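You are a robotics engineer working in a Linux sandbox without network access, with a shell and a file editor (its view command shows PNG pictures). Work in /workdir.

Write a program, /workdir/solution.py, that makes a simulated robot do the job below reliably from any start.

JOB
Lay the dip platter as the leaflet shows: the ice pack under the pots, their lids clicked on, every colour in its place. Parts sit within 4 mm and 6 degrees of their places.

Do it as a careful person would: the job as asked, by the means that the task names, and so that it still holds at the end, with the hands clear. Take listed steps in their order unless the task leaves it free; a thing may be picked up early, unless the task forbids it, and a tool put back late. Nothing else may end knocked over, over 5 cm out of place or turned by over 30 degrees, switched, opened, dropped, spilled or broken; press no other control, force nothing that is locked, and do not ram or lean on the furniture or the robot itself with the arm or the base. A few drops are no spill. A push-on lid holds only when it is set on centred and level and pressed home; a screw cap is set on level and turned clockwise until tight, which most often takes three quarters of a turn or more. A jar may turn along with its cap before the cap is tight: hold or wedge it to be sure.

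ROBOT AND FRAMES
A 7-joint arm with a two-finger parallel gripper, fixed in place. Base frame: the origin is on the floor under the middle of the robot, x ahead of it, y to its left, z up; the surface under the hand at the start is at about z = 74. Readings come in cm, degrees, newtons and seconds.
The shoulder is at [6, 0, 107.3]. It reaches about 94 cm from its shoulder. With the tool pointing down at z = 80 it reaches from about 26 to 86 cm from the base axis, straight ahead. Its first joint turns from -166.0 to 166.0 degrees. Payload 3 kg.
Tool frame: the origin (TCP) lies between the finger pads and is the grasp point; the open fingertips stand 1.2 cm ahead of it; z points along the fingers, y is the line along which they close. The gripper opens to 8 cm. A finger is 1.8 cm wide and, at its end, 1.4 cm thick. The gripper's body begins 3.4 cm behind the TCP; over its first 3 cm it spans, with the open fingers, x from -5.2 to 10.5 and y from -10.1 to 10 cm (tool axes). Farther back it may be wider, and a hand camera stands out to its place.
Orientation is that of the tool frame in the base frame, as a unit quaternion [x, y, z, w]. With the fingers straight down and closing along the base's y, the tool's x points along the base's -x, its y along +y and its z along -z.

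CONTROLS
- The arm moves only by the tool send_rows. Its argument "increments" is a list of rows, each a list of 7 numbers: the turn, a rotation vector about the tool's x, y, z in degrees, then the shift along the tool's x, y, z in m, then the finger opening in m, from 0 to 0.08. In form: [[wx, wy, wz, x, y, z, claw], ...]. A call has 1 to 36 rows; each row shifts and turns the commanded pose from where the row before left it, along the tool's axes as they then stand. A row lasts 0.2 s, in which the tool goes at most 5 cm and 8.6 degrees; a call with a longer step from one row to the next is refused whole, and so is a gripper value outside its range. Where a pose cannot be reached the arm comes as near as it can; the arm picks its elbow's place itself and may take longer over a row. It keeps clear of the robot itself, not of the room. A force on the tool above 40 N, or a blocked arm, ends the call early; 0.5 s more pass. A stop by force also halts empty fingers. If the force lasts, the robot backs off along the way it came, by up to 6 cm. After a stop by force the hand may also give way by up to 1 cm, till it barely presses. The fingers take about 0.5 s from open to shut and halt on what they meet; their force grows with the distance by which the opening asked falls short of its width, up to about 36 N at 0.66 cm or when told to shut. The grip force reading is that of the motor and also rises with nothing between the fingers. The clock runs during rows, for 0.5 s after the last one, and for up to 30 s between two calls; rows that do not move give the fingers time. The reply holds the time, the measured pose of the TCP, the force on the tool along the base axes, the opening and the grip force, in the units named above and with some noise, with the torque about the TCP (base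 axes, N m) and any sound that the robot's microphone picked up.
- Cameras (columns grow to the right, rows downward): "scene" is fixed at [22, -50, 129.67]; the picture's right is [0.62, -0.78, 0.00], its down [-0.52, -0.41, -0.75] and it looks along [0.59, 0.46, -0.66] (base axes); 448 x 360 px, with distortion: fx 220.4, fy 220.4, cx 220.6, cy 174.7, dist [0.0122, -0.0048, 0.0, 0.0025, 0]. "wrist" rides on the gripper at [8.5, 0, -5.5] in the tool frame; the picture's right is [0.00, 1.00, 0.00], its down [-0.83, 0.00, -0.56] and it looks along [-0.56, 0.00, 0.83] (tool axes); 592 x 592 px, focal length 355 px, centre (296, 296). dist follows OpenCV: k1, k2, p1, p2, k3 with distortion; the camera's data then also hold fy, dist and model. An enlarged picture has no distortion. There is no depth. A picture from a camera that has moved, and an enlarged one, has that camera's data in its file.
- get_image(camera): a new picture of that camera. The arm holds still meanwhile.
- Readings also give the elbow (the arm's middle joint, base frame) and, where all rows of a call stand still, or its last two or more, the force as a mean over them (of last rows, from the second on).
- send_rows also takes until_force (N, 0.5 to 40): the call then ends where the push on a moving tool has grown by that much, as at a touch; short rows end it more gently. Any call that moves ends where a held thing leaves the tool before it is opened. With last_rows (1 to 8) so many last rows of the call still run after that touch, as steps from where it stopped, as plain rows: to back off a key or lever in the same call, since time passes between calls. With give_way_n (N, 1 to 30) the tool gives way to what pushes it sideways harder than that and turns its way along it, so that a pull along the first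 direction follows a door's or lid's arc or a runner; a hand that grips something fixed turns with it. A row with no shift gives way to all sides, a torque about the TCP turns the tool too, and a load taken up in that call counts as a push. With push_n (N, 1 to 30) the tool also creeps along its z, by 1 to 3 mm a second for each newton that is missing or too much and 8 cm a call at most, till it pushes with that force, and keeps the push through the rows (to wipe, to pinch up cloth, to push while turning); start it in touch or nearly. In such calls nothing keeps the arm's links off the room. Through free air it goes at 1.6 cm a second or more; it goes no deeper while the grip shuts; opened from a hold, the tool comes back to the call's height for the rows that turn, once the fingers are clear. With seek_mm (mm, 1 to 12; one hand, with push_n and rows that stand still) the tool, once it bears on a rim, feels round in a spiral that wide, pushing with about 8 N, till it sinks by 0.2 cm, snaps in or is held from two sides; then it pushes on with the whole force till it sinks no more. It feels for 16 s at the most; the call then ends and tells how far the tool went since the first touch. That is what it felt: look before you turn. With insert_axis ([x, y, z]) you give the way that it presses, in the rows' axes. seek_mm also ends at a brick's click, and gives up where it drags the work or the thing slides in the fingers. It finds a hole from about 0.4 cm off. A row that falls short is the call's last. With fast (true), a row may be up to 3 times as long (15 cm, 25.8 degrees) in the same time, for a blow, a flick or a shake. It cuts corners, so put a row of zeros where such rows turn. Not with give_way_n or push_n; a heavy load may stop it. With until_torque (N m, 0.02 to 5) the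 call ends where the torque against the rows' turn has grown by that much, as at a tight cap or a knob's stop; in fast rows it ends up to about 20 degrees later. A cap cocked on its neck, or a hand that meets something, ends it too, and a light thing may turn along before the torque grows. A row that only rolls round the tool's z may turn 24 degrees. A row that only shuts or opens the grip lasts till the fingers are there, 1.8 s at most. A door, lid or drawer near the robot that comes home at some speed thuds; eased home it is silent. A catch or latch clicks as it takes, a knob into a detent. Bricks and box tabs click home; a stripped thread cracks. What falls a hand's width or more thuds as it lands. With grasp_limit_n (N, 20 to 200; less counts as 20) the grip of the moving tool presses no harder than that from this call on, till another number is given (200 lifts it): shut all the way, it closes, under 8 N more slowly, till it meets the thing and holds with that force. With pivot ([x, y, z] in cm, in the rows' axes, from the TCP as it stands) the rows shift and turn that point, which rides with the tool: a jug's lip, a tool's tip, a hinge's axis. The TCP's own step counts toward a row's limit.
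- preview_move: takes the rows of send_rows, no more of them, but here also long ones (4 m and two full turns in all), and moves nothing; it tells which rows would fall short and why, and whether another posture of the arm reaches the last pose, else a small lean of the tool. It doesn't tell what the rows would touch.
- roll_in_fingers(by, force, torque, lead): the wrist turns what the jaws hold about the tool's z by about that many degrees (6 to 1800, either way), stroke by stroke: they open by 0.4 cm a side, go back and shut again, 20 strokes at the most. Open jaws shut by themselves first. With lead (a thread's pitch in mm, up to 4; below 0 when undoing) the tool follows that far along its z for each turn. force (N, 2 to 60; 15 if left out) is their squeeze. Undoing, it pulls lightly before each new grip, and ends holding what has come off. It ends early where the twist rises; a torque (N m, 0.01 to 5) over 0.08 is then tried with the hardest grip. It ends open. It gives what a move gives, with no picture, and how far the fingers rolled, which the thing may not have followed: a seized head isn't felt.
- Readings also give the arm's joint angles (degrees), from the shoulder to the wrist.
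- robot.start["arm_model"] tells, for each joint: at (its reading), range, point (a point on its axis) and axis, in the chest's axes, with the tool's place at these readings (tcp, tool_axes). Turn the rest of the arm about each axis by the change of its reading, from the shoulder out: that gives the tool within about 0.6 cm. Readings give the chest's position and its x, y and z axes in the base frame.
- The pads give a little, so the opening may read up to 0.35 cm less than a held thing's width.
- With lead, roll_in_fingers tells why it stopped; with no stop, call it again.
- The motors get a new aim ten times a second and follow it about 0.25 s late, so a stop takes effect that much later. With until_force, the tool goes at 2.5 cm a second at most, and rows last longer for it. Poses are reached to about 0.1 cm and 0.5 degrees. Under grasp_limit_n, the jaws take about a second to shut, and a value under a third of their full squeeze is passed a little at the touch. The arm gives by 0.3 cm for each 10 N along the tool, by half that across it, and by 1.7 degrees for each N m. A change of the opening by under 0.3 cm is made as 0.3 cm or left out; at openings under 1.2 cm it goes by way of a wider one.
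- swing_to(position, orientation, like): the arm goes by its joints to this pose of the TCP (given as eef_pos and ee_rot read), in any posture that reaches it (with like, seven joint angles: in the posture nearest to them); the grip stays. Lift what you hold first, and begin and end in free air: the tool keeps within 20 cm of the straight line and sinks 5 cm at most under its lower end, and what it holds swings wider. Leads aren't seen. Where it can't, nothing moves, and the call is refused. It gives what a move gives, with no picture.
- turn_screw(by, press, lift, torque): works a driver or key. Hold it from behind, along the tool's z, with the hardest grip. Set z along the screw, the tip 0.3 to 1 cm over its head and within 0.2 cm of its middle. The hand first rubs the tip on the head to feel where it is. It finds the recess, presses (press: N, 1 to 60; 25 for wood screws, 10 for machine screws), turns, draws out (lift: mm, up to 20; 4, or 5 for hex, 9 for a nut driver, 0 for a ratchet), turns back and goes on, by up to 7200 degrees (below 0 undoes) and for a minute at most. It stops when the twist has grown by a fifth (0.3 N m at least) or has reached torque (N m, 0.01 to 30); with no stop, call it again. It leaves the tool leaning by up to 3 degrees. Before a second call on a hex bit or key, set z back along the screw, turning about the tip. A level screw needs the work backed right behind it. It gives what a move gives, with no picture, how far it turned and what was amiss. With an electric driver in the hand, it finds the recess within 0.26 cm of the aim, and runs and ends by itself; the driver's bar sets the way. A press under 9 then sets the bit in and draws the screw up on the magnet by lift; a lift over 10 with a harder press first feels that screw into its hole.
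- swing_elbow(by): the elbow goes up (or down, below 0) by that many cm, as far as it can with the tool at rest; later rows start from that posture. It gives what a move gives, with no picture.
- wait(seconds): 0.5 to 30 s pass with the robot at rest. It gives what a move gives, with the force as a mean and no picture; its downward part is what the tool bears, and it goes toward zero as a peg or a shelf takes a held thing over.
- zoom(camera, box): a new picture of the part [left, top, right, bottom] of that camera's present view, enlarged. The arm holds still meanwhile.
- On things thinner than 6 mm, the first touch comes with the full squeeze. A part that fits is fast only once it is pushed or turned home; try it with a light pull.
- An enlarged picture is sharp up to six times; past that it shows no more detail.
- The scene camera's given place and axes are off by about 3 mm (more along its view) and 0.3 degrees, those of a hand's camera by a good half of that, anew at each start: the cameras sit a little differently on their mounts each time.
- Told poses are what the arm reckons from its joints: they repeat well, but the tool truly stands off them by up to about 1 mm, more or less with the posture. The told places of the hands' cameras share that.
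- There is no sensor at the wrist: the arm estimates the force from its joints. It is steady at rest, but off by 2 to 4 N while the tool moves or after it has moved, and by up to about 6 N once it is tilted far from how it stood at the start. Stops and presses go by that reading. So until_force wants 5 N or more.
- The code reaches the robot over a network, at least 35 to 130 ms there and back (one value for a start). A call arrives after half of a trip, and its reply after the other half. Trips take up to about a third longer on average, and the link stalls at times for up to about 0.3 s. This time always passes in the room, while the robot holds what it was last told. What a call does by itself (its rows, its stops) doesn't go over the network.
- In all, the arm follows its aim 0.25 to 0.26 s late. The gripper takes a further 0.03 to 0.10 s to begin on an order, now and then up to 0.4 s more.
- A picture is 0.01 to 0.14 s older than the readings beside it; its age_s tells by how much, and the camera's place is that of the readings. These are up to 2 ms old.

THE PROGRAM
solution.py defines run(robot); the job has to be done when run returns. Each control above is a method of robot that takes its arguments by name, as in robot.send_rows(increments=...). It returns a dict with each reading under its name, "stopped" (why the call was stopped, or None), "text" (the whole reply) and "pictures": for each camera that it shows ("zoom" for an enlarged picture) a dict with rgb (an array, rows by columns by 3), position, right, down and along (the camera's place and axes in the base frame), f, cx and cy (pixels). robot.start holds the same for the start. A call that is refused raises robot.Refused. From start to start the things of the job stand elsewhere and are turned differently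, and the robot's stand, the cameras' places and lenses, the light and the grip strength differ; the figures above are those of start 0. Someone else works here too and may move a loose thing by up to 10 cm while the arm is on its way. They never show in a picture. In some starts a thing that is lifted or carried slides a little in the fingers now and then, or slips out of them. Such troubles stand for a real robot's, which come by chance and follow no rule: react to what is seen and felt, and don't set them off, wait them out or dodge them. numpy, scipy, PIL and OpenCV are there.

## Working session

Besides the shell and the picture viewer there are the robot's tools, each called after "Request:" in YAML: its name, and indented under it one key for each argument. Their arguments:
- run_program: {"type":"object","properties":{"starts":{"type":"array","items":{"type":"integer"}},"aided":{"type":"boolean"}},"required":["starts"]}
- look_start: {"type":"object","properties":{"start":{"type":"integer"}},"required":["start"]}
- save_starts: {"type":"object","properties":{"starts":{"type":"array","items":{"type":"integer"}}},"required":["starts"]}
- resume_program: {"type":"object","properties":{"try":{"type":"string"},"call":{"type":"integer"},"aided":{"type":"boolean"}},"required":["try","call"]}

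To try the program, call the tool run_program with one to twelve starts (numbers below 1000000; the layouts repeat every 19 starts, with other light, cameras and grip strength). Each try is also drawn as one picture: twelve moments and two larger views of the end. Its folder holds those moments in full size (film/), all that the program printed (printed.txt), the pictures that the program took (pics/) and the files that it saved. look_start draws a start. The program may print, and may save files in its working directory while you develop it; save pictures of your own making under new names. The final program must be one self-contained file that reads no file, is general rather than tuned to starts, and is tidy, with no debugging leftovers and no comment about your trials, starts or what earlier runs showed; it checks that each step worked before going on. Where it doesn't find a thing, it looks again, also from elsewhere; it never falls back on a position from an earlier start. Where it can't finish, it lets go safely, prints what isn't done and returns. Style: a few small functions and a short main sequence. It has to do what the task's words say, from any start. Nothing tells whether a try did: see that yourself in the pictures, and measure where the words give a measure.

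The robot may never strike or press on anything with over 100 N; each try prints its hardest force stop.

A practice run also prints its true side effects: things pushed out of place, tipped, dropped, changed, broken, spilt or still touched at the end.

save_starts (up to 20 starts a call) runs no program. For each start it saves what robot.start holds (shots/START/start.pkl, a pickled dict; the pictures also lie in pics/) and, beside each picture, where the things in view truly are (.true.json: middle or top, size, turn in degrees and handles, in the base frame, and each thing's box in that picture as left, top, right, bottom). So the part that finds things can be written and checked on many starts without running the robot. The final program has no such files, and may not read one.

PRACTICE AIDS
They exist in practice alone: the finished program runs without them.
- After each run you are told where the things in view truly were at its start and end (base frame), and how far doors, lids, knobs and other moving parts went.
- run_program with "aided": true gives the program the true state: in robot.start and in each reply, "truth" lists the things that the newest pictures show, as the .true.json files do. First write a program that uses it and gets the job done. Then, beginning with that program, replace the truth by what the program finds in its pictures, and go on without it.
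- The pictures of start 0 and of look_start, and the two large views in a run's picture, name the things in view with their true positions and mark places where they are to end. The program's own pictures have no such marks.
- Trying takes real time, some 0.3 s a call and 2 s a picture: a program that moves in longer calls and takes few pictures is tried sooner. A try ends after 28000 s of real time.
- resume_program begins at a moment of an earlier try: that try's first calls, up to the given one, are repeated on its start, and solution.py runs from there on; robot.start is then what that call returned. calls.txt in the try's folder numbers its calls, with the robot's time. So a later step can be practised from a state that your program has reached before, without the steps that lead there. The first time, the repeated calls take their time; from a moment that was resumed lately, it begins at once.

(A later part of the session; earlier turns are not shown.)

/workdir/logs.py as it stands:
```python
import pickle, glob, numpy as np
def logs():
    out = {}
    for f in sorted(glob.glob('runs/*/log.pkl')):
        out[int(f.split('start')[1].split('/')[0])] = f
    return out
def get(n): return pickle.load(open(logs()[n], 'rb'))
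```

Request:
resume_program:
  try: "053_start521"
  call: 53
  aided: true

```text
start 521: the program ran to its end; ended at 119 s after 2 calls; force stops 0; side effects: none; picture: runs/054_start521/film.png
truly, at the start (base frame, cm): bamboo platter middle [47.8, 55.6, 76.4], turned -45.0 degrees; ice pack middle [25.2, 76.2, 75.7], turned -45.0 degrees; pot holder middle [31.5, 82.4, 77.2], turned -45.0 degrees; blue dip pot middle [69.2, 47.4, 77.4], turned -39.0 degrees; green dip pot middle [73.1, 41.3, 77.4], turned -45.0 degrees; red dip pot middle [81.8, 40.3, 77.1], turned -38.0 degrees; dip spoon middle [83.2, 31.5, 80.4], turned -45.0 degrees; dip spoon middle [77.9, 26.2, 80.4], turned -45.0 degrees; white divider middle [16.3, 76.4, 76.2], turned -45.0 degrees; white divider middle [25.5, 67.2, 76.2], turned -45.0 degrees; white divider middle [13.4, 73.5, 76.2], turned -45.0 degrees; white divider middle [22.6, 64.3, 76.2], turned -45.0 degrees; carrot bundle middle [62.7, 27.4, 76.5], turned -45.0 degrees; cucumber bundle middle [66.4, 19.9, 76.5], turned 43.0 degrees; red pepper bundle middle [58.8, 31.3, 76.5], turned -45.0 degrees; white radish bundle middle [54.9, 35.1, 76.5], turned -45.0 degrees
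truly, at the end (base frame, cm): bamboo platter middle [47.8, 55.6, 76.4], turned -45.0 degrees; ice pack middle [25.2, 76.2, 75.7], turned -45.0 degrees; pot holder middle [31.5, 82.4, 77.2], turned -45.0 degrees; blue dip pot middle [69.2, 47.4, 77.4], turned -39.0 degrees; green dip pot middle [73.1, 41.3, 77.4], turned -45.0 degrees; red dip pot middle [81.8, 40.3, 77.1], turned -38.0 degrees; dip spoon middle [83.2, 31.5, 80.4], turned -45.0 degrees; dip spoon middle [77.9, 26.2, 80.4], turned -45.0 degrees; white divider middle [16.3, 76.4, 76.2], turned -45.0 degrees; white divider middle [25.5, 67.2, 76.2], turned -45.0 degrees; white divider middle [13.4, 73.5, 76.2], turned -45.0 degrees; white divider middle [22.6, 64.3, 76.2], turned -45.0 degrees; carrot bundle middle [62.7, 27.4, 76.5], turned -45.0 degrees; cucumber bundle middle [66.4, 19.9, 76.5], turned 43.0 degrees; red pepper bundle middle [58.8, 31.3, 76.5], turned -45.0 degrees; white radish bundle middle [54.9, 35.1, 76.5], turned -45.0 degrees
': [47.8, 55.6, 76.4], 'size': [28.0, 20.0, 4.8], 'yaw': -45.0, 'tilt': 0, 'foot_top_z': [74.0, 78.8]}
{'name': 'ice pack', 'centre': [25.2, 76.2, 75.7], 'size': [22.0, 5.6, 1.8], 'yaw': -45.0, 'tilt': 0, 'foot_top_z': [74.8, 76.6]}
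{'name': 'pot holder', 'centre': [31.5, 82.4, 77.2], 'size': [26.1, 8.1, 2.8], 'yaw': -45.0, 'tilt': 0, 'foot_top_z': [75.8, 78.6]}
{'name': 'blue dip pot', 'centre': [69.2, 47.4, 77.4], 'size': [4.8, 4.8, 5.2], 'yaw': -39.0, 'tilt': 0, 'foot_top_z': [74.8, 80.0]}
{'name': 'green dip pot', 'centre': [73.1, 41.3, 77.4], 'size': [4.8, 4.8, 5.2], 'yaw': -45.0, 'tilt': 0, 'foot_top_z': [74.8, 80.0]}
{'name': 'red dip pot', 'centre': [81.8, 40.3, 77.1], 'size': [4.8, 4.8, 5.2], 'yaw': -38.0, 'tilt': 17, 'foot_top_z': [73.8, 80.4]}
{'name': 'dip spoon', 'centre': [83.2, 31.5, 80.4], 'size': [2.4, 0.9, 11.2], 'yaw': -45.0, 'tilt': 0, 'foot_top_z': [74.8, 86.0]}
{'name': 'dip spoon', 'centre': [77.9, 26.2, 80.4], 'size': [2.4, 0.9, 11.2], 'yaw': -45.0, 'tilt': 0, 'foot_top_z': [74.8, 86.0]}
{'name': 'white divider', 'centre': [16.3, 76.4, 76.2], 'size': [8.9, 0.4, 2.8], 'yaw': -45.0, 'tilt': 0, 'foot_top_z': [74.8, 77.6]}
{'name': 'white divider', 'centre': [25.5, 67.2, 76.2], 'size': [8.9, 0.4, 2.8], 'yaw': -45.0, 'tilt': 0, 'foot_top_z': [74.8, 77.6]}
{'name': 'white divider', 'centre': [13.4, 73.5, 76.2], 'size': [8.9, 0.4, 2.8], 'yaw': -45.0, 'tilt': 0, 'foot_top_z': [74.8, 77.6]}
{'name': 'white divider', 'centre': [22.6, 64.3, 76.2], 'size': [8.9, 0.4, 2.8], 'yaw': -45.0, 'tilt': 0, 'foot_top_z': [74.8, 77.6]}
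{'name': 'carrot bundle', 'centre': [62.7, 27.4, 76.5], 'size': [3.4, 7.3, 3.5], 'yaw': -45.0, 'tilt': 0, 'foot_top_z': [74.8, 78.3]}
{'name': 'cucumber bundle', 'centre': [66.4, 19.9, 76.5], 'size': [3.4, 7.3, 3.5], 'yaw': 43.0, 'tilt': 0, 'foot_top_z': [74.8, 78.3]}
{'name': 'red pepper bundle', 'centre': [58.8, 31.3, 76.5], 'size': [3.4, 7.3, 3.5], 'yaw': -45.0, 'tilt': 0, 'foot_top_z': [74.8, 78.3]}
{'name': 'white radish bundle', 'centre': [54.9, 35.1, 76.5], 'size': [3.4, 7.3, 3.5], 'yaw': -45.0, 'tilt': 0, 'foot_top_z': [74.8, 78.3]}
clock: 118.7
eef_pos: [25.53, 76.12, 84.94]
ee_rot: [0.923, -0.379, -0.06, -0.024]
wrist_force: [0.1, 0.9, 0.9]
mean force: [0.14, 0.93, 0.87]
moment: [-0.06, 0.09, -0.07]
width: 6.09
finger_force: 0.0
joint angles: [72.6, 58.0, 2.9, 62.1, 4.8, 56.6, -63.8]
elbow: [14.91, 29.93, 117.13]
chest position: [0.01, -0.01, 107.29]
chest axes: [[1.0, 0.0, 0.0], [0.0, 1.0, 0.0], [0.0, 0.0, 1.0]]
```

```bash
cd /workdir && cat > solution.py <<'EOF'
def run(robot):
    print(robot.start["text"][:900])
    r = robot.get_image(camera="wrist")
EOF
grep -n "ice\|PACK" src/25_things.py src/20_models.py src/70_plan.py | head -30
```

```text
src/25_things.py:71:    ice = Kind([Grip((0, 0, z), EX, 5.55, z) for z in (0.8, 1.0)], HALF_TURNS, room=0.29, drop=4.0)
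src/25_things.py:97:        "ice": [Thing("ice pack", ice_shape(), kind=ice)],
src/20_models.py:86:def ice_shape():
src/70_plan.py:143:    choices = list(product(shifts, range(0, 360, 15), (0, -15, 15)))
src/70_plan.py:144:    tools = np.array([flat(*top + shift, yaw_of(part.pose) + yaw) @ tool_at(0, 0, 0, 0, 0, lean) @ TIPS for shift, yaw, lean in choices])
src/70_plan.py:146:    costs += 0.3 * norm(tools - tool, axis=(1, 2)) + [abs(lean) + 15 * norm(shift) for shift, _, lean in choices]
```

Request:
resume_program:
  try: "053_start521"
  call: 51

```text
start 521: the program ran to its end; ended at 114 s after 1 calls; force stops 0; side effects: none; picture: runs/055_start521/film.png
truly, at the start (base frame, cm): bamboo platter middle [47.8, 55.6, 76.4], turned -45.0 degrees; ice pack middle [25.2, 76.2, 75.7], turned -45.0 degrees; pot holder middle [31.5, 82.4, 77.2], turned -45.0 degrees; blue dip pot middle [69.2, 47.4, 77.4], turned -39.0 degrees; green dip pot middle [73.1, 41.3, 77.4], turned -45.0 degrees; red dip pot middle [81.8, 40.3, 77.1], turned -38.0 degrees; dip spoon middle [83.2, 31.5, 80.4], turned -45.0 degrees; dip spoon middle [77.9, 26.2, 80.4], turned -45.0 degrees; white divider middle [16.3, 76.4, 76.2], turned -45.0 degrees; white divider middle [25.5, 67.2, 76.2], turned -45.0 degrees; white divider middle [13.4, 73.5, 76.2], turned -45.0 degrees; white divider middle [22.6, 64.3, 76.2], turned -45.0 degrees; carrot bundle middle [62.7, 27.4, 76.5], turned -45.0 degrees; cucumber bundle middle [66.4, 19.9, 76.5], turned 43.0 degrees; red pepper bundle middle [58.8, 31.3, 76.5], turned -45.0 degrees; white radish bundle middle [54.9, 35.1, 76.5], turned -45.0 degrees
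truly, at the end (base frame, cm): bamboo platter middle [47.8, 55.6, 76.4], turned -45.0 degrees; ice pack middle [25.2, 76.2, 75.7], turned -45.0 degrees; pot holder middle [31.5, 82.4, 77.2], turned -45.0 degrees; blue dip pot middle [69.2, 47.4, 77.4], turned -39.0 degrees; green dip pot middle [73.1, 41.3, 77.4], turned -45.0 degrees; red dip pot middle [81.8, 40.3, 77.1], turned -38.0 degrees; dip spoon middle [83.2, 31.5, 80.4], turned -45.0 degrees; dip spoon middle [77.9, 26.2, 80.4], turned -45.0 degrees; white divider middle [16.3, 76.4, 76.2], turned -45.0 degrees; white divider middle [25.5, 67.2, 76.2], turned -45.0 degrees; white divider middle [13.4, 73.5, 76.2], turned -45.0 degrees; white divider middle [22.6, 64.3, 76.2], turned -45.0 degrees; carrot bundle middle [62.7, 27.4, 76.5], turned -45.0 degrees; cucumber bundle middle [66.4, 19.9, 76.5], turned 43.0 degrees; red pepper bundle middle [58.8, 31.3, 76.5], turned -45.0 degrees; white radish bundle middle [54.9, 35.1, 76.5], turned -45.0 degrees
clock: 113.8
eef_pos: [25.52, 76.1, 77.91]
ee_rot: [0.923, -0.379, -0.06, -0.024]
wrist_force: [0.3, -0.4, 0.6]
moment: [0.08, -0.01, -0.09]
width: 5.71
finger_force: 0.1
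joint angles: [73.0, 65.6, 2.4, 58.8, 5.5, 52.3, -64.6]
elbow: [15.11, 30.93, 112.83]
joints allow a turn about the tool's z of: [200.0, -160.0]
chest position: [0.01, -0.01, 107.29]
chest axes: [[1.0, 0.0, 0.0], [0.0, 1.0, 0.0], [0.0, 0.0, 1.0]]
stopped in row 6: the force on the tool changed by as much as was asked; the commanded pose now lies on the row's line, as far along as the tool got
```

```bash
cd /workdir && cp final_v3.py solution.py && cat src/70_plan.py && sed -n 1,110p src/25_things.py
```

```text
# ---------------------------------------------------------------- choosing a grasp

PLAYS = {2: -1, 1: 0, 0.5: 3, 0.25: 12}              # how much wider than the part the fingers open, and its drawback
TIGHTNESS = np.array([np.inf, 12, 6, 2.5, 0.8, 0])   # the drawback of clearing none, one or more of the margins
TIPS = flat(z=-1.2)                                  # the tool as seen from the fingertips
DETOUR = 14                                          # that of putting a part down for a new grasp


@dataclass
class Load:
    """A part and how it is held, or is to be held."""
    part: Thing
    pose: np.ndarray          # in the tool's frame
    width: float
    opening: float
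    twin: np.ndarray          # how it is turned at its goal
    spot: np.ndarray = None   # where it is put down, if not in its place
    aside: bool = False       # whether it is only moved out of the way
    cost: float = 0.0
    view: View = None         # how it looked in the fingers at that pose

    @property
    def grasp(self):
        return self.part.pose @ inv(self.pose)

    @property
    def target(self):
        return (self.part.goal if self.spot is None else self.spot) @ self.twin @ inv(self.pose)

    def lowest(self, relief):
        """The target, raised as far as the fingers need to open there."""
        return shifted(self.target, max(0, relief.rise(self.target[None], hand_points(self.width + 0.6))[0, 1] + 0.05) * EZ)


@lru_cache(None)
def grasps_of(part):
    """The tool's poses, in the part's frame, that hold it without hitting it; their widths, drawbacks and offsets."""
    found = []
    for (core, line, width, drawback, offset), angle, side in product(part.kind.grips, np.arange(0, 360, 7.5), (-1, 1)):
        fingers = turn(angle * line) @ unit(np.cross(line, EX if abs(line[0]) < 0.5 else EY))
        grasp = pose(core - 0.6 * fingers, np.column_stack([np.cross(side * line, fingers), side * line, fingers]))
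        points = carry(grasp, hand_points(width + 0.6)[::2])
        if not part.shape.hides(points, points, 0.12).any():
            found.append((grasp, width, drawback - part.kind.grips[0].drawback, offset))
    return [np.array(column) for column in zip(*found)]


def costs_at(tools, relief, openings, slack=0.0):
    """For each pose of the tool, how awkward and how tight it is there; it may stay higher by slack."""
    poses, (openings, slack) = tools.reshape(-1, 4, 4), (np.broadcast_to(each, tools.shape[:-2]).ravel() for each in (openings, slack))
    costs = np.where(openings <= 8, strain(poses), np.inf)
    for opening in np.unique(openings):
        chosen = np.flatnonzero(np.isfinite(costs) & (openings == opening))
        for some in np.array_split(chosen, len(chosen) // 200 + 1):
            excess = relief.rise(poses[some], hand_points(opening)) + 0.08 - slack[some, None]
            costs[some] += TIGHTNESS[(excess < 0).sum(1)] + 8 * np.clip(excess[:, 1] + 1, 0, slack[some])
    return costs.reshape(tools.shape[:-2])


def spots_for(table, part):
    """Where the part may be put down for a while: the spot, its turns there, how far it may drop, the drawback."""
    station, others, detour = table.boards.pose, table.others(part), DETOUR * (1 + 2 * part.detours)
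    seats = [station @ seat for seat in part.kind.seats]
    free = [seat for seat in seats if all(gap(seat, other.pose)[0] > 2 for other in table.others())]
    turns = np.array(ALL_TURNS)
    spots = [(seat, turns[::3] if part.kind.peg else np.array(part.kind.twins), 0, detour) for seat in free]
    if part.kind.clicks and gap(perch := shifted(part.goal, 0.75 * EZ), part.pose)[0] > 2:
        spots.append((perch, turns @ LID_UPTURNED, 0, detour + 30))     # up there the hand has room to turn a lid over
    bare = np.array([station @ pose(place) for place in grid((-31, -36, 0), (-20, 36, 0), (5, 25, 1))])
    room = np.vstack([radius * circle(24) for radius in np.linspace(0, 5 + np.ptp(part.shape.surface, axis=0).max() / 2, 7)])
    crowded, distance = Relief(station, others).rise(bare, room)[:, -1], norm(bare[:, :2, 3], axis=1)
    spot = bare[np.argmin(norm(bare[:, :2, 3] - part.pose[:2, 3], axis=1) + 100 * crowded + 10 * np.maximum(50 - distance, 0))]
    as_it_is = shifted(part.pose, -top_of(part, part.pose) * (1, 1, 0) - carry(part.pose, part.shape.surface)[:, 2].min() * EZ)
    askew = 9 * (1 - turns[:, 0, 0]) / len(part.kind.twins)
    for stand, cost in [*((stand, cost + askew) for stand, cost in part.kind.stands), (as_it_is, 40 + 35 * part.detours)]:
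        spots.append((spot, turns @ stand, is_thin(part, stand), detour + (detour + 11) * bool(seats) + cost))
    return spots


def top_of(part, at):
    """The point on top of the part's middle, or of its ends by turns, if it lay at this pose."""
    points, ends = carry(at, part.shape.surface), part.kind.ends
    middle = (carry(at, ends[part.strokes % len(ends)]) if ends else points.mean(0))[:2]
    return np.append(middle, points[norm(points[:, :2] - middle, axis=1) < 1.5, 2].max())


def is_thin(part, at):
    """Whether it lies so flat that the fingertips meet the ground before they are well round it."""
    return np.ptp(carry(at, part.shape.surface)[:, 2]) < 1.35


def plan_for(table, part, tool, aside=False, ignore=None, inertia=0.3):
    """The best grasp that takes the part to its place, or to a free spot if that is much easier; or None.
    inertia is the drawback of turning the tool."""
    grasps, widths, drawbacks, offsets = grasps_of(part)
    twins, relief = np.array(part.kind.twins), table.relief(part, ignore)
    tools = part.pose @ twins[:, None] @ grasps
    plays = list(PLAYS)[not part.misses:]
    spare = abs(tools[..., 2, :3]) @ (0.9, 0, 0.6) + 0.05 - offsets       # how much higher the pads still catch it
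    for slack in is_thin(part, part.pose) * spare, spare:
        picks = np.array([costs_at(tools, relief, widths + play, slack) + PLAYS[play] for play in plays])
        if np.isfinite(picks).any():
            break
    picks += sum(8 * np.exp(-norm(tools - miss, axis=(2, 3)) ** 2) for miss in part.misses)
    picks = (picks + inertia * norm(tools[..., :3, :3] - tool[:3, :3], axis=(2, 3)) + drawbacks).reshape(-1, len(grasps))
    usable = np.flatnonzero(np.isfinite(picks.min(0)))
    best, lowest = None, np.inf
    for spot, turns, drop, cost in [(None, twins, part.kind.drop, 0)] * (not aside) + spots_for(table, part):
        if picks.min() + np.min(cost) < lowest:
            puts = costs_at((part.goal if spot is None else spot) @ turns[:, None] @ grasps[usable], relief, widths[usable] + 0.6, drop)
            puts += np.reshape(cost, (-1, 1))
            totals = picks.min(0)[usable] + puts.min(0)
            k, grasp = totals.argmin(), usable[totals.argmin()]
            play, twin = divmod(picks[:, grasp].argmin(), len(twins))
            if totals[k] < lowest:
                lowest, opening = totals[k], widths[grasp] + plays[play]
                at = shifted(tools[twin, grasp], np.clip(relief.rise(tools[twin, [grasp]], hand_points(opening))[0, 0], 0, slack[twin, grasp]) * EZ)
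                best = Load(part, inv(at) @ part.pose, widths[grasp], opening, turns[puts[:, k].argmin()] @ inv(twins[twin]), spot, aside, lowest)
    return best


def next_load(table, waiting, tool):
    """The plan for an easy one of these parts; if none can be grasped, for a loose one that is in the way; or None."""
    loads = []
    for load in filter(None, (plan_for(table, part, tool) for part in waiting)):
        loads.append(load)
        if load.cost < 10:
            break
    if loads:
        return min(loads, key=lambda load: load.cost)
    for part, other in product(waiting, table.loose):
        if other is not part and not other.laid and gap(part.pose, other.pose)[0] < 16 and plan_for(table, part, tool, ignore=other):
            if load := plan_for(table, other, tool, aside=True):
                return load
    return None


def tips_on(part, relief, tool, stroke):
    """The best pose for the nearly shut fingertips on top of the part and all along the stroke, and its drawback."""
    top, shifts = top_of(part, part.pose), [0 * EZ, *0.6 * circle(6 * np.any(stroke))]
    choices = list(product(shifts, range(0, 360, 15), (0, -15, 15)))
    tools = np.array([flat(*top + shift, yaw_of(part.pose) + yaw) @ tool_at(0, 0, 0, 0, 0, lean) @ TIPS for shift, yaw, lean in choices])
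    costs = costs_at(np.array([tools, pose(stroke * np.ones(3)) @ tools]), relief, 1.0, 0.4).mean(0)
    costs += 0.3 * norm(tools - tool, axis=(1, 2)) + [abs(lean) + 15 * norm(shift) for shift, _, lean in choices]
    return tools[costs.argmin()], costs.min()


def freeing_stroke(table, part, tool):
    """The way to slide a part to where it can be grasped, or else nearest to its place."""
    start, relief, options = part.pose, table.relief(part), []
    for stroke in np.vstack([far * circle(8, yaw_of(table.platter.pose)) for far in (0.7, 1.8, 3.5, 6.5)]):
        path = np.array([shifted(start, share * stroke) for share in np.linspace(0, 1, 12)])
        rises = relief.rise(path, part.shape.surface[::3])[:, 0]
        if rises.max() < max(rises[0], 0) + 0.3 and np.isfinite(tips_on(part, relief, tool, stroke)[1]):
            part.pose = table.at_rest(part, path[-1])[0]
            load = plan_for(table, part, tool)
            options.append((load.cost + norm(stroke) if load else 1000 + (1 + part.kind.drop) * gap(part.pose, part.goal)[0], stroke))
            part.pose = start
    if not options:
        raise Setback("the fingers cannot get at it")
    return min(options, key=lambda option: option[0] + RANDOM.uniform(0, 3 * part.strokes))[1]


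# ---------------------------------------------------------------- how the things lie and are held

HALF_TURNS, ALL_TURNS = [flat(), flat(yaw=180)], [flat(yaw=yaw) for yaw in range(0, 360, 15)]
LID_UPTURNED = pose(1.35 * EZ, turn(180 * EX))

# A point between the pads, the line they close along, the width there, the drawback, and how much deeper one pad has to reach.
Grip = namedtuple("Grip", "core line width drawback offset", defaults=[0.0])


@dataclass(eq=False)
class Kind:
    grips: tuple = ()
    twins: tuple = (flat(),)    # the turns that leave it as it was
    rests: tuple = (flat(),)    # how it can lie on level ground
    stands: tuple = ((flat(), 0),)      # how it may be put down there, and the drawback
    seats: tuple = ()           # where the boards have a stand for it
    ends: tuple = ()            # where the fingertips can bear on it, if not on its middle
    wobble: float = 8.0         # how far it may lean where it is found, in degrees
    short: float = 0.45         # how far short of its place it may be let go
    sag: float = 1.7            # how far it may slide down in the fingers without leaving them
    room: float = None          # how far off its place it may lie, if that place does not hold it
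    drop: float = 0.0           # how far it has to slide in by itself, where the fingers can't follow
    squeeze: float = 32.0       # how hard it is gripped, in newtons
    rolls: bool = False         # about its x
    clicks: bool = False
    from_front: bool = False    # whether it is carried low along the platter's front, not over the pots
    feels: bool = False         # whether it can feel its way in by sliding over the rim
    peg: bool = False           # whether it goes into a narrow hole with a long end, which may swing in the fingers


@dataclass(eq=False)
class Thing:
    name: str
    shape: Shape
    pose: np.ndarray = None
    kind: Kind = Kind(wobble=0)
    base: object = None       # what it belongs in or on,
    place: np.ndarray = None  # and where
    laid: bool = False        # whether it is home there
    pressed: bool = False     # whether it was pressed since it was last put down
    fitting: list = field(default_factory=list)     # the parts that belong in or on it
    detours: int = 0          # how often it was put down elsewhere
    nudges: int = 0           # how often it was drawn towards its place
    strokes: int = 0          # how often it was drawn aside
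    misses: list = field(default_factory=list)      # the grasps that failed
    doubts: list = field(default_factory=list)      # where it was thought to be when something went wrong

    @property
    def goal(self):
        return self.base.pose @ self.place

    @property
    def riders(self):
        return [part for part in self.fitting if part.laid]

    @property
    def twisted(self):
        """Whether it may be turned about its length, as a peg may be that was picked up more than once."""
        return self.kind.peg and len(self.misses) > 1

    def move_to(self, at):
        for rider in self.riders:
            rider.move_to(at @ inv(self.pose) @ rider.pose)
        self.pose = at


def make_parts():
    """The parts by their sort; their places are given by the leaflet."""
    ice = Kind([Grip((0, 0, z), EX, 5.55, z) for z in (0.8, 1.0)], HALF_TURNS, room=0.29, drop=4.0)
    holder = Kind([Grip((0, 4.4, z), way, 1.8, z) for z in (1.4, 1.9) for way in circle(12)[:6]], HALF_TURNS)
    leaning, on_side, upturned = pose(0.62 * EZ, turn(-15 * EX)), pose((0, 2.6, 2.4), turn(90 * EX)), pose(5.15 * EZ, turn(180 * EX))
    pot = Kind([Grip((0, 0, z), EX, 4.8, drawback) for z, drawback in [(3.8, 0), (4.4, 0.6), (2.6, 4), (1.3, 8)]], ALL_TURNS,
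               [flat(), upturned, on_side], [(flat(), 0), (leaning, 4), (on_side, 40)], short=1.0, feels=True)
    toppling = [(pose(3.1 * EZ, turn(tilt * EX)), 2 * tilt - 100) for tilt in (53, 60, 66)]
    lid = Kind([Grip((0, 0, z), EX, 5.5, 4 * z) for z in (0.75, 1.0, 1.25)], ALL_TURNS,
               [flat(), LID_UPTURNED], [(flat(), 0), *toppling], short=0.6, clicks=True)
    lying = [pose((0, -5.6, 0.45), turn(-lean * EX) @ turn(side * EZ)) for lean, side in product((90, 76), (90, -90))]
    handle = [Grip((0, 0, z), way, 0.88, 7 + abs(z - 5) / 2) for z in (1.0, 3.0, 5.0, 6.5) for way in circle(16)[:8]]
    turning = [Grip((0, 0, z), turn(skew * EX) @ EY, abs(skew) / 15, 60) for z, skew in product((1.8, 5.8), (-55, -30, 30, 55))]
    spoon = Kind([Grip((0, 0, 7.7), EX, 0.88, 0), Grip((0, 0, 8.9), EX, 0.7, 4), Grip((0, 0, 9.4), EY, 2.4, 6), *handle, *turning],
                 rests=[flat(), *lying[:2]], stands=list(zip(lying, (0, 4, 16, 16))), seats=[flat(x, y, 0.8) for x, y in SOCKETS],
                 ends=[9.4 * EZ, 1.8 * EZ], short=1.0, sag=2.8, peg=True, from_front=True)
    flips = HALF_TURNS + [pose(2.8 * EZ, turn(180 * axis)) for axis in (EX, EY)]
    ways_up = [flat(), pose(4.45 * EZ, turn(-90 * EX) @ turn(180 * EZ)), pose((-1.4, 0, 0.2), turn(90 * EY))]
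    faces = [Grip((0, y, z), EX, 0.4, 2 * (y + z)) for y, z in [(0, 1.4), (0, 2.2), (1.5, 1.9), (3.3, 1.9)]]
    sides = [Grip((0, y, 1.4), turn(skew * EY) @ EZ, 2.8, 8 + abs(skew) / 4, abs(skew) / 41)
             for y, skew in product((0, 2.5), (0, 12, 16, 20, -12, -16, -20)) if y or skew >= 0]
    divider = Kind(faces + sides, flips, ways_up, list(zip(ways_up, (0, 4))), [flat(x, y, 0.8) for x, y in RACKS], short=0.9, room=0.36)
    flanks = [Grip((x, 0, z), turn(skew * EX) @ EY, 3.35, 5 * z + 3 * x + abs(skew) / 2) for x, z, skew in product((0, 2.2), (1.4, 2.0), (0, -20, 20))]
    bundle = Kind([*flanks, Grip((0, 0, 1.8), EX, 7.0, 32), Grip((0, 0, 3.5), EY, 2.3, 36)],
                  HALF_TURNS, wobble=4, room=0.29, drop=2.7, squeeze=20, rolls=True)
    vegetables = {"carrot": "orange", "cucumber": "lime", "pepper": "red", "radish": "ivory", "corn": "yellow"}
    dips = {"green": "herb", "blue": "cream", "red": "salmon"}
    return {
        "ice": [Thing("ice pack", ice_shape(), kind=ice)],
        "holder": [Thing("pot holder", holder_shape(), kind=holder)],
        "pots": [Thing(f"{colour} pot", pot_shape(colour, dip), kind=pot) for colour, dip in dips.items()],
        "lids": [Thing("lid", lid_shape(), kind=lid) for _ in range(3)],
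        "spoons": [Thing("spoon", spoon_shape(), kind=spoon) for _ in range(2)],
        "dividers": [Thing("divider", divider_shape(), kind=divider) for _ in range(4)],
        "bundles": [Thing(f"{name} bundle", bundle_shape(colour), kind=bundle) for name, colour in vegetables.items()],
    }
```

```bash
cd /workdir && ls runs/053_start521/pics | head -50 && ls runs/055_start521/pics && cat src/60_survey.py
```

```text
000_scene.json
000_scene.png
000_wrist.json
000_wrist.png
005_wrist.json
005_wrist.png
009_wrist.json
009_wrist.png
012_wrist.json
012_wrist.png
019_wrist.json
019_wrist.png
023_wrist.json
023_wrist.png
028_wrist.json
028_wrist.png
034_wrist.json
034_wrist.png
039_wrist.json
039_wrist.png
044_wrist.json
044_wrist.png
049_wrist.json
049_wrist.png
055_wrist.json
055_wrist.png
060_wrist.json
060_wrist.png
074_wrist.json
074_wrist.png
078_wrist.json
078_wrist.png
083_wrist.json
083_wrist.png
088_wrist.json
088_wrist.png
092_wrist.json
092_wrist.png
097_wrist.json
097_wrist.png
102_wrist.json
102_wrist.png
106_wrist.json
106_wrist.png
111_wrist.json
111_wrist.png
115_wrist.json
115_wrist.png
128_wrist.json
128_wrist.png
067_wrist.json
067_wrist.png


# ---------------------------------------------------------------- looking the table over

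VANTAGES = [(-24, 24, 36, -25, 0), (-1, 30, 32, -12, 0), (0, 0, 30, -12, 0),      # x, y, distance, lean, heading
            (11, 0, 30, -20, 80), (2, -30, 34, -12, 0), (-21, -28, 36, -25, 0)]


def calibrate(arm, pictures):
    """Corrects the camera's given place by where the fingers show, and its colours by their grey."""
    fixes, views = [], [arm.view_of(picture) for picture in pictures]
    arm.gain *= FINGER_GREY / np.median(np.vstack([view.rgb[-120:][~view.free[-120:]] for view in views]), 0)
    for view in views:
        seen, _ = fit(Thing("fingers", finger_edges(arm.width), view.hand.pose), [view], [], [0.2] * 3 + [0.1] * 3, view.camera)
        fixes.append(between(pose(), inv(view.camera) @ view.hand.pose @ inv(seen) @ view.camera))
    arm.camera_fix = arm.camera_fix @ nudged(pose(), np.median(fixes, 0))


def find_boards(arm, table):
    """Finds the grey boards from high up."""
    boards, pictures = table.boards, []
    arm.lift(114 - arm.pose[2, 3])
    for bearings in (-40, 5, 50), (75, 28, -18, -65):
        for bearing in bearings:
            arm.move(flat(6, yaw=bearing) @ tool_at(44, 0, 116, 0, 0, 8))
            pictures.append(arm.picture())
        calibrate(arm, pictures)
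        views = [arm.view_of(picture) for picture in pictures]
        guesses = strewn(flat(z=74), (15, -70), (90, 80), 200000)
        boards.pose, sure = best_pose(boards, guesses[dot(guesses[:, :2, 0], guesses[:, :2, 3]) > 42], views, [])
        if sure > 0.45:
            boards.pose = flat(*boards.pose[:3, 3], yaw_of(boards.pose))
            return views
    raise Setback("the boards were not found")


def look_from(arm, table, point, distance, lean, heading=0):
    """A view of a point that is given in the boards' frame."""
    station = table.boards.pose
    tool = arm.pose_to_see(carry(station, point), distance, (station @ tool_at(0, 0, 0, heading) @ pose(axes=turn(-lean * EY)))[:3, :3])
    with suppress(Setback):
        arm.travel(within_reach(tool), table.relief())
    return arm.look()


def survey(arm, table, things, views=()):
    """Finds these things, looking again from other sides for those that do not show."""
    views = list(views)
    for aside in 0, 35, -35:
        arm.grip(8.0)
        new = [look_from(arm, table, (x, y, 2), distance, lean, heading + aside) for x, y, distance, lean, heading in VANTAGES]
        table.boards.pose, _ = fit(table.boards, new[1:], table.others(table.boards), (0.5, 0.5, 0.3, 0.01, 0.01, 0.6))
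        things = [thing for thing in things if not table.search(thing, views[-2:] + new)]
        views += new
        if not things:
            return views
    raise Setback(f"the {things[0].name} was not found")


def best_order(view, leaflet, things, spots, size):
    """The things in the order in which their colours show at these spots of the leaflet's drawing."""
    def colour_at(points):
        return view.read(view.rgb, view.project(carry(leaflet.pose, DRAWING + DRAWING_SCALE * points))).mean(0)

    paper = colour_at(np.vstack([grid((-8, y, 0), (8, y, 0), (9, 1, 1)) for y in (-17, 17)]))
    patches = np.float32([[colour_at(spot + grid(-size, size, (7, 7, 1))) / paper for spot in spots]])
    hue, saturation, _ = cv2.cvtColor(patches, cv2.COLOR_RGB2HSV)[0].T
    known = np.array([list(COLOURS.values())[int(thing.shape.skin[-1, 6])] for thing in things])
    miss = abs(saturation * np.exp(1j * np.radians(hue)) - (known[:, 2:4].mean(1) * np.exp(1j * np.radians(known[:, 0])))[:, None]) ** 2
    order = min(permutations(range(len(things))), key=lambda order: miss[order, range(len(spots))].sum())
    return [things[k] for k in order]


def read_leaflet(arm, table):
    """Gives every part its place, the coloured ones as the leaflet's view from above has them."""
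    leaflet, platter, parts = table.leaflet, table.platter, table.parts
    for heading in 0, 20, -20:
        view = look_from(arm, table, carry(inv(table.boards.pose) @ leaflet.pose, DRAWING), 28, 15, heading)
        if table.confirm(leaflet, [view]) or table.search(leaflet, [view]):
            break
    else:
        raise Setback("the leaflet could not be read")
    holes, lanes = grid((0, -8.8, 0), (0, 8.8, 0), (1, 3, 1)), grid((-4.6, -10.56, 0.8), (-4.6, 10.56, 0.8), (1, 5, 1))
    parts["pots"] = best_order(view, leaflet, parts["pots"], holes + 5 * EX, np.array([1, 1, 0]))
    parts["bundles"] = best_order(view, leaflet, parts["bundles"], lanes * (1, 1, 0), np.array([2.5, 1, 0]))
    holder, = parts["holder"]
    places = {
        "ice": [(platter, flat(5, 0, 0.8))], "holder": [(platter, flat(5, 0, 4))],
        "pots": [(holder, pose(hole - 1.4 * EZ)) for hole in holes], "lids": [(pot, flat(z=4.45)) for pot in parts["pots"]],
        "spoons": [(holder, flat(0, y, -1.4)) for y in (4.4, -4.4)], "dividers": [(platter, flat(-4.6, y, 0.8, 90)) for y in SLOTS],
        "bundles": [(platter, pose(lane)) for lane in lanes],
    }
    for sort in parts:
        for part, (base, place) in zip(parts[sort], places[sort]):
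            part.base, part.place = base, place
            base.fitting.append(part)
```

```bash
cd /workdir && cat sheet.py && python sheet.py 053_start521 0 80 330; cat hooks.py; cat dev.py | head -80
```

```text
import sys,glob,json,cv2,numpy as np
run=sys.argv[1]; a,b=int(sys.argv[2]),int(sys.argv[3]); size=int(sys.argv[4]) if len(sys.argv)>4 else 256
fs=sorted(glob.glob(f'runs/{run}/pics/*_wrist.png'),key=lambda f:int(f.split('/')[-1].split('_')[0]))
fs=[f for f in fs if a<=int(f.split('/')[-1].split('_')[0])<=b]
ims=[]
for f in fs:
    im=cv2.resize(cv2.imread(f),(size,size),interpolation=cv2.INTER_AREA); cv2.putText(im,f.split('/')[-1][:4],(3,14),0,0.5,(0,0,255),2); ims.append(im)
n=1280//size
while len(ims)%n: ims.append(0*ims[0])
cv2.imwrite('view/m.png',np.vstack([np.hstack(ims[i:i+n]) for i in range(0,len(ims),n)])); print(len(fs))
15


# ================= DEV HOOKS =================
import pickle as _pk, time as _tm, traceback as _tb
np.set_printoptions(precision=2, suppress=True, linewidth=200)
_D = dict(n=0, truth=[], arm=None, table=None, t0=_tm.time(), calls=0, clock=0)
_LOG = []
def _log(*a): _LOG.append('%3d c%d t%.0f ' % (_D['n'], _D['calls'], _D['clock']) + ' '.join(str(x) for x in a))
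def _tname(t): return {'dip spoon':'spoon','white divider':'divider','clear pot lid':'lid','red pepper bundle':'pepper bundle','white radish bundle':'radish bundle','baby corn bundle':'corn bundle','bamboo platter':'platter'}.get(t['name'], t['name'].replace(' dip', ''))
_H = {'platter':4.8,'ice pack':1.8,'pot holder':2.8,'lid':1.4,'spoon':11.2,'divider':2.8}
def _err(thing, at=None):
    at = thing.pose if at is None else at
    c = [t for t in _D['truth'] if _tname(t) == thing.name]
    if not c or at is None: return ''
    mid = carry(at, (0, 0, _H.get(thing.name, 5.2 if 'pot' in thing.name else 3.45) / 2)); t = min(c, key=lambda t: norm(mid - t['centre']))
    if norm(mid - t['centre']) > 4: return '(true far %s)' % np.array(t['centre'])
    S = _D['table'].boards.pose
    return 'ERR %s yaw %.1f tilt %.0f/%.0f' % ((mid - t['centre']) @ S[:3, :3], (yaw_of(at) - t['yaw'] - 90 + 90) % 180 - 90, np.degrees(np.arccos(min(1, at[2, 2]))), t['tilt'])
def _st(at): return None if at is None else (inv(_D['table'].boards.pose) @ at)[:3, 3]
class _Robot:
    def __init__(s, r): s.r, s.start, s.Refused = r, r.start, r.Refused
    def __getattr__(s, k):
        def call(**kw):
            rep = getattr(s.r, k)(**kw); _D['calls'] += 1; _D['clock'] = rep.get('clock', _D['clock'])
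            _D['text'] = rep.get('text', '')
            if k == 'get_image': _D['truth'] = rep.get('truth', [])
            if rep.get('stopped') or rep.get('heard'): _log('   ', k, str(rep.get('stopped'))[:50], rep.get('heard'), 'F', rep.get('wrist_force'), 'w', rep.get('width'), _st(pose(rep['eef_pos'])) if _D['table'].boards.pose is not None else '')
            return rep
        return call
def _wrap(owner, name, after=None, before=None):
    f = getattr(owner, name) if owner else globals()[name]
    def g(*a, **k):
        if before: before(*a, **k)
        try: r = f(*a, **k)
        except Setback as e:
            _log('  !!', name, e); raise
        if after: after(r, *a, **k)
        return r
    setattr(owner, name, g) if owner else globals().__setitem__(name, g)
def _pic(r, arm):
    _D['n'] += 1; t = _D['table']
    _pk.dump(dict(pic={k: v for k, v in r.items() if k != 'rgb'}, jpg=cv2.imencode('.png', r['rgb'])[1], fix=arm.camera_fix, mount=arm.mount, gain=arm.gain, width=arm.width, truth=_D['truth'],
                  poses=[x.pose for x in t.things], places=[(x.base and t.things.index(x.base), x.place) for x in t.things], load=arm.load and (t.things.index(arm.load.part), arm.load.pose, None)), open('v%03d.pkl' % _D['n'], 'wb'))
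_wrap(Arm, 'picture', _pic)
_wrap(Arm, '__init__', lambda r, a, *k: _D.update(arm=a))
_wrap(Table, '__init__', lambda r, t: _D.update(table=t))
_wrap(None, 'judged', lambda r, *a: _D['js'].append(round(float(r[1]), 2)))
_D['js'] = []
def _js(): j = _D['js'][-8:]; _D['js'] = []; return j
_wrap(Table, 'search', lambda r, t, th, v: _log('search', th.name, r, _js(), _st(th.pose), _err(th)))
_wrap(Table, 'confirm', lambda r, t, th, *a: _log('confirm', th.name, r, _js(), _st(th.pose), _err(th), 'off %.2f %.1f' % tuple(misplacement(th)) if th.base and misplacement(th)[0] < 3 else ''))
_wrap(None, 'plan_for', lambda r, t, p, *a, **k: _log('plan', p.name, *(['NONE'] if r is None else ['PARK' if r.spot is not None else '', 'pick', stance(r.grasp)[3:].round(), 'put', stance(r.target)[3:].round(), 'open %.1f' % r.opening])))
_wrap(None, 'in_hand', lambda r, *a: _D['js'].append(round(float(r[1]), 2)))
_wrap(None, 'follow_slide', lambda r, l, v: _log('  inhand', _js()[-6:], 'SLID %s' % between(_D['was'], l.pose) if l.view is v else '', 'w', _D['arm'].width, _err(l.part, v.hand.pose @ l.pose)), lambda l, v: _D.update(was=l.pose))
_wrap(None, 'follow_swing', lambda r, l, v: _log('  inhand', 'q %.2f n %d' % (_D['js'][0] if len(_D['js']) > 99 else _D['js'][-1], len(_D['js'])), max(_js()), 'SLID %s' % between(_D['was'], l.pose) if (gap(_D['was'], l.pose) > (0.25, 2)).any() else '', 'w', _D['arm'].width, _err(l.part, v.hand.pose @ l.pose)), lambda l, v: _D.update(was=l.pose, js=[]))
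_wrap(None, 'poke_in', lambda r, a, l, t, d: _log('  POKE', r, 'depth %.1f' % d, 'at', between(t, a.pose)[:3] @ t[:3, :3]))
_wrap(None, 'fit', lambda r, *a: _D.update(q=r[1]))
_wrap(None, 'go_in', lambda r, a, l, *k: _log('  go_in', r, 'dz %.2f' % (a.pose - l.target)[2, 3]))
_wrap(None, 'rub', lambda r, a, s: _log('  rub', np.array(s)[-1], _st(a.pose), a.force))
_wrap(Arm, 'feel_in', lambda r, a: _log('  FEEL sank %.2f' % r, _D['text'][:160].replace('\n', ' ')))
_wrap(None, 'check', lambda r, a, t, p: _log('CHECK', p.name, 'off %.2f %.1f' % tuple(misplacement(p))))
_wrap(None, 'find_base', lambda r, t, p, v: _log('  base', r, 'q %.2f' % _D['q'], 'vis %.2f' % edges_in_view(v, p.base, [v.hand, *t.others(p.base)])[-1], _st(p.base.pose), _err(p.base)))
_wrap(Arm, 'lower', lambda r, a, *k: _log('  lower', k, 'left %.2f' % r, 'F', a.force))
_wrap(Arm, 'move_exactly', lambda r, a, g: gap(a.pose, g)[0] > 0.06 and _log('  exact', between(g, a.pose)))
_wrap(None, 'freeing_stroke', lambda r, t, p, *a: _log('STROKE', p.name, r @ t.boards.pose[:3, :3]))
for _n in ('press_on', 'lies_flat', 'recover', 'survey', 'draw_home', 'look_over', 'put_aside'): _wrap(None, _n, None, (lambda n: lambda *a, **k: _log(n))(_n))
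_run = run
for _n in ('pick_up', 'put_down', 'hover_over'): _wrap(None, _n)
def run(robot):
    try: _run(_Robot(robot))
    except Exception: print(_tb.format_exc()[-900:]); _log(_tb.format_exc())
    finally:
        print('pics', _D['n'], 'calls', _D['calls'], 'real %.0f' % (_tm.time() - _D['t0']))
        open('log.txt', 'w').write('\n'.join(_LOG) + '\n')
_wrap(Arm, 'untangle', lambda r, a, h: _log('  untangled', a.joints), lambda a, h: (_log('UNTANGLE', a.tangled, a.joints), print('untangle', a.tangled, a.joints)))
_wrap(Arm, 'travel', lambda r, a, *k: abs(a.joints[2]) > 45 and _log('  joints', a.joints))
_wrap(None, 'find_mouth', lambda r, a, t, p, v: _log('MOUTH', 'FLIPPED' if p.pose[:3, 2] @ _D['was'][:3, 2] < 0 else 'kept', _err(p)), lambda a, t, p, v: _D.update(was=p.pose))
_wrap(None, 'find_top', lambda r, a, t, p, v: (_log('TOP', 'UPTURNED' if p.pose[2, 2] < 0 else 'upright', p.pose[2, 2]), print('  top %.2f' % p.pose[2, 2])))
import glob, pickle, json, time, sys, os
for f in sorted(glob.glob('/workdir/src/[0-9]*.py')): exec(compile(open(f).read(), f, 'exec'))
from PIL import Image
from logs import get
np.set_printoptions(precision=2, suppress=True, linewidth=170)
CAM = pose((8.5,0,-5.5), np.array([[0,1,0],[-0.8267,0,-0.5626],[-0.5626,0,0.8267]]).T)
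def overlay(view, things, others=(), scale=2):
    im = cv2.resize(np.clip(view.rgb,0,255).astype(np.uint8), None, fx=scale, fy=scale, interpolation=cv2.INTER_CUBIC)
    for t in things:
        eye = carry(inv(t.pose), view.camera[:3,3]); p, w, ok, _ = t.shape.outline(eye)
        ok &= ~t.shape.hides(eye, p, -0.05); P = carry(t.pose, p[ok])
        P = P[~view.hidden(P, [o for o in list(things)+list(others) if o is not t] + [view.hand]*(t.name!='fingers'))]
        for a in view.project(P):
            if abs(a).max() < 3000: cv2.circle(im, tuple(np.round(((a+.5)*scale-.5)*16).astype(int)), 20, (255,0,255), -1, cv2.LINE_AA, 4)
    return im
def sheet(ims, cols=2, out='view/m.png'):
    h, w = ims[0].shape[:2]; W = np.zeros((h*((len(ims)+cols-1)//cols), w*cols, 3), np.uint8)
    for i, im in enumerate(ims): W[i//cols*h:i//cols*h+h, i%cols*w:i%cols*w+w] = im
    Image.fromarray(W).save(out)
def truth(layout):
    T = []
    for f in ('scene', 'wrist'):
        for t in json.load(open(f'/workdir/shots/{layout}/pics/000_{f}.true.json'))['things']:
            if not any(t['name']==u['name'] and t['centre']==u['centre'] for u in T): T.append(t)
    return T
def start_of(layout): return pickle.load(open(f'/workdir/shots/{layout}/start.pkl','rb'))
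def reading(s): return pose(s['eef_pos'], Rotation.from_quat(s['ee_rot']).as_matrix())
def tpose(t): return flat(t['centre'][0], t['centre'][1], t['foot_top_z'][0], t['yaw']+90)
def load_v(run, n):
    d = pickle.load(open(glob.glob(f'/workdir/runs/{run}*')[0] + '/v%03d.pkl' % n, 'rb')); pic = dict(d['pic'], rgb=cv2.imdecode(d['jpg'], 1))
    cam = camera_of(pic); v = View(pic, cam @ d['fix'], cam @ inv(d['mount']), d['width'], d['gain']); tb = Table()
    for t, p, (b, pl) in zip(tb.things, d['poses'], d['places']):
        t.pose, t.place = p, pl; t.base = None if b is None else tb.things[b]
    return v, tb, d
def crop(v, point, half, size=400, im=None, scale=1):
    c = v.project(np.array(point, float)); im = np.clip(v.rgb, 0, 255).astype(np.uint8) if im is None else im
    k = size / (2 * half); M = np.array([[k / scale, 0, size / 2 - k * c[0]], [0, k / scale, size / 2 - k * c[1]]])
    return cv2.warpAffine(im, M, (size, size), flags=cv2.INTER_CUBIC)
```

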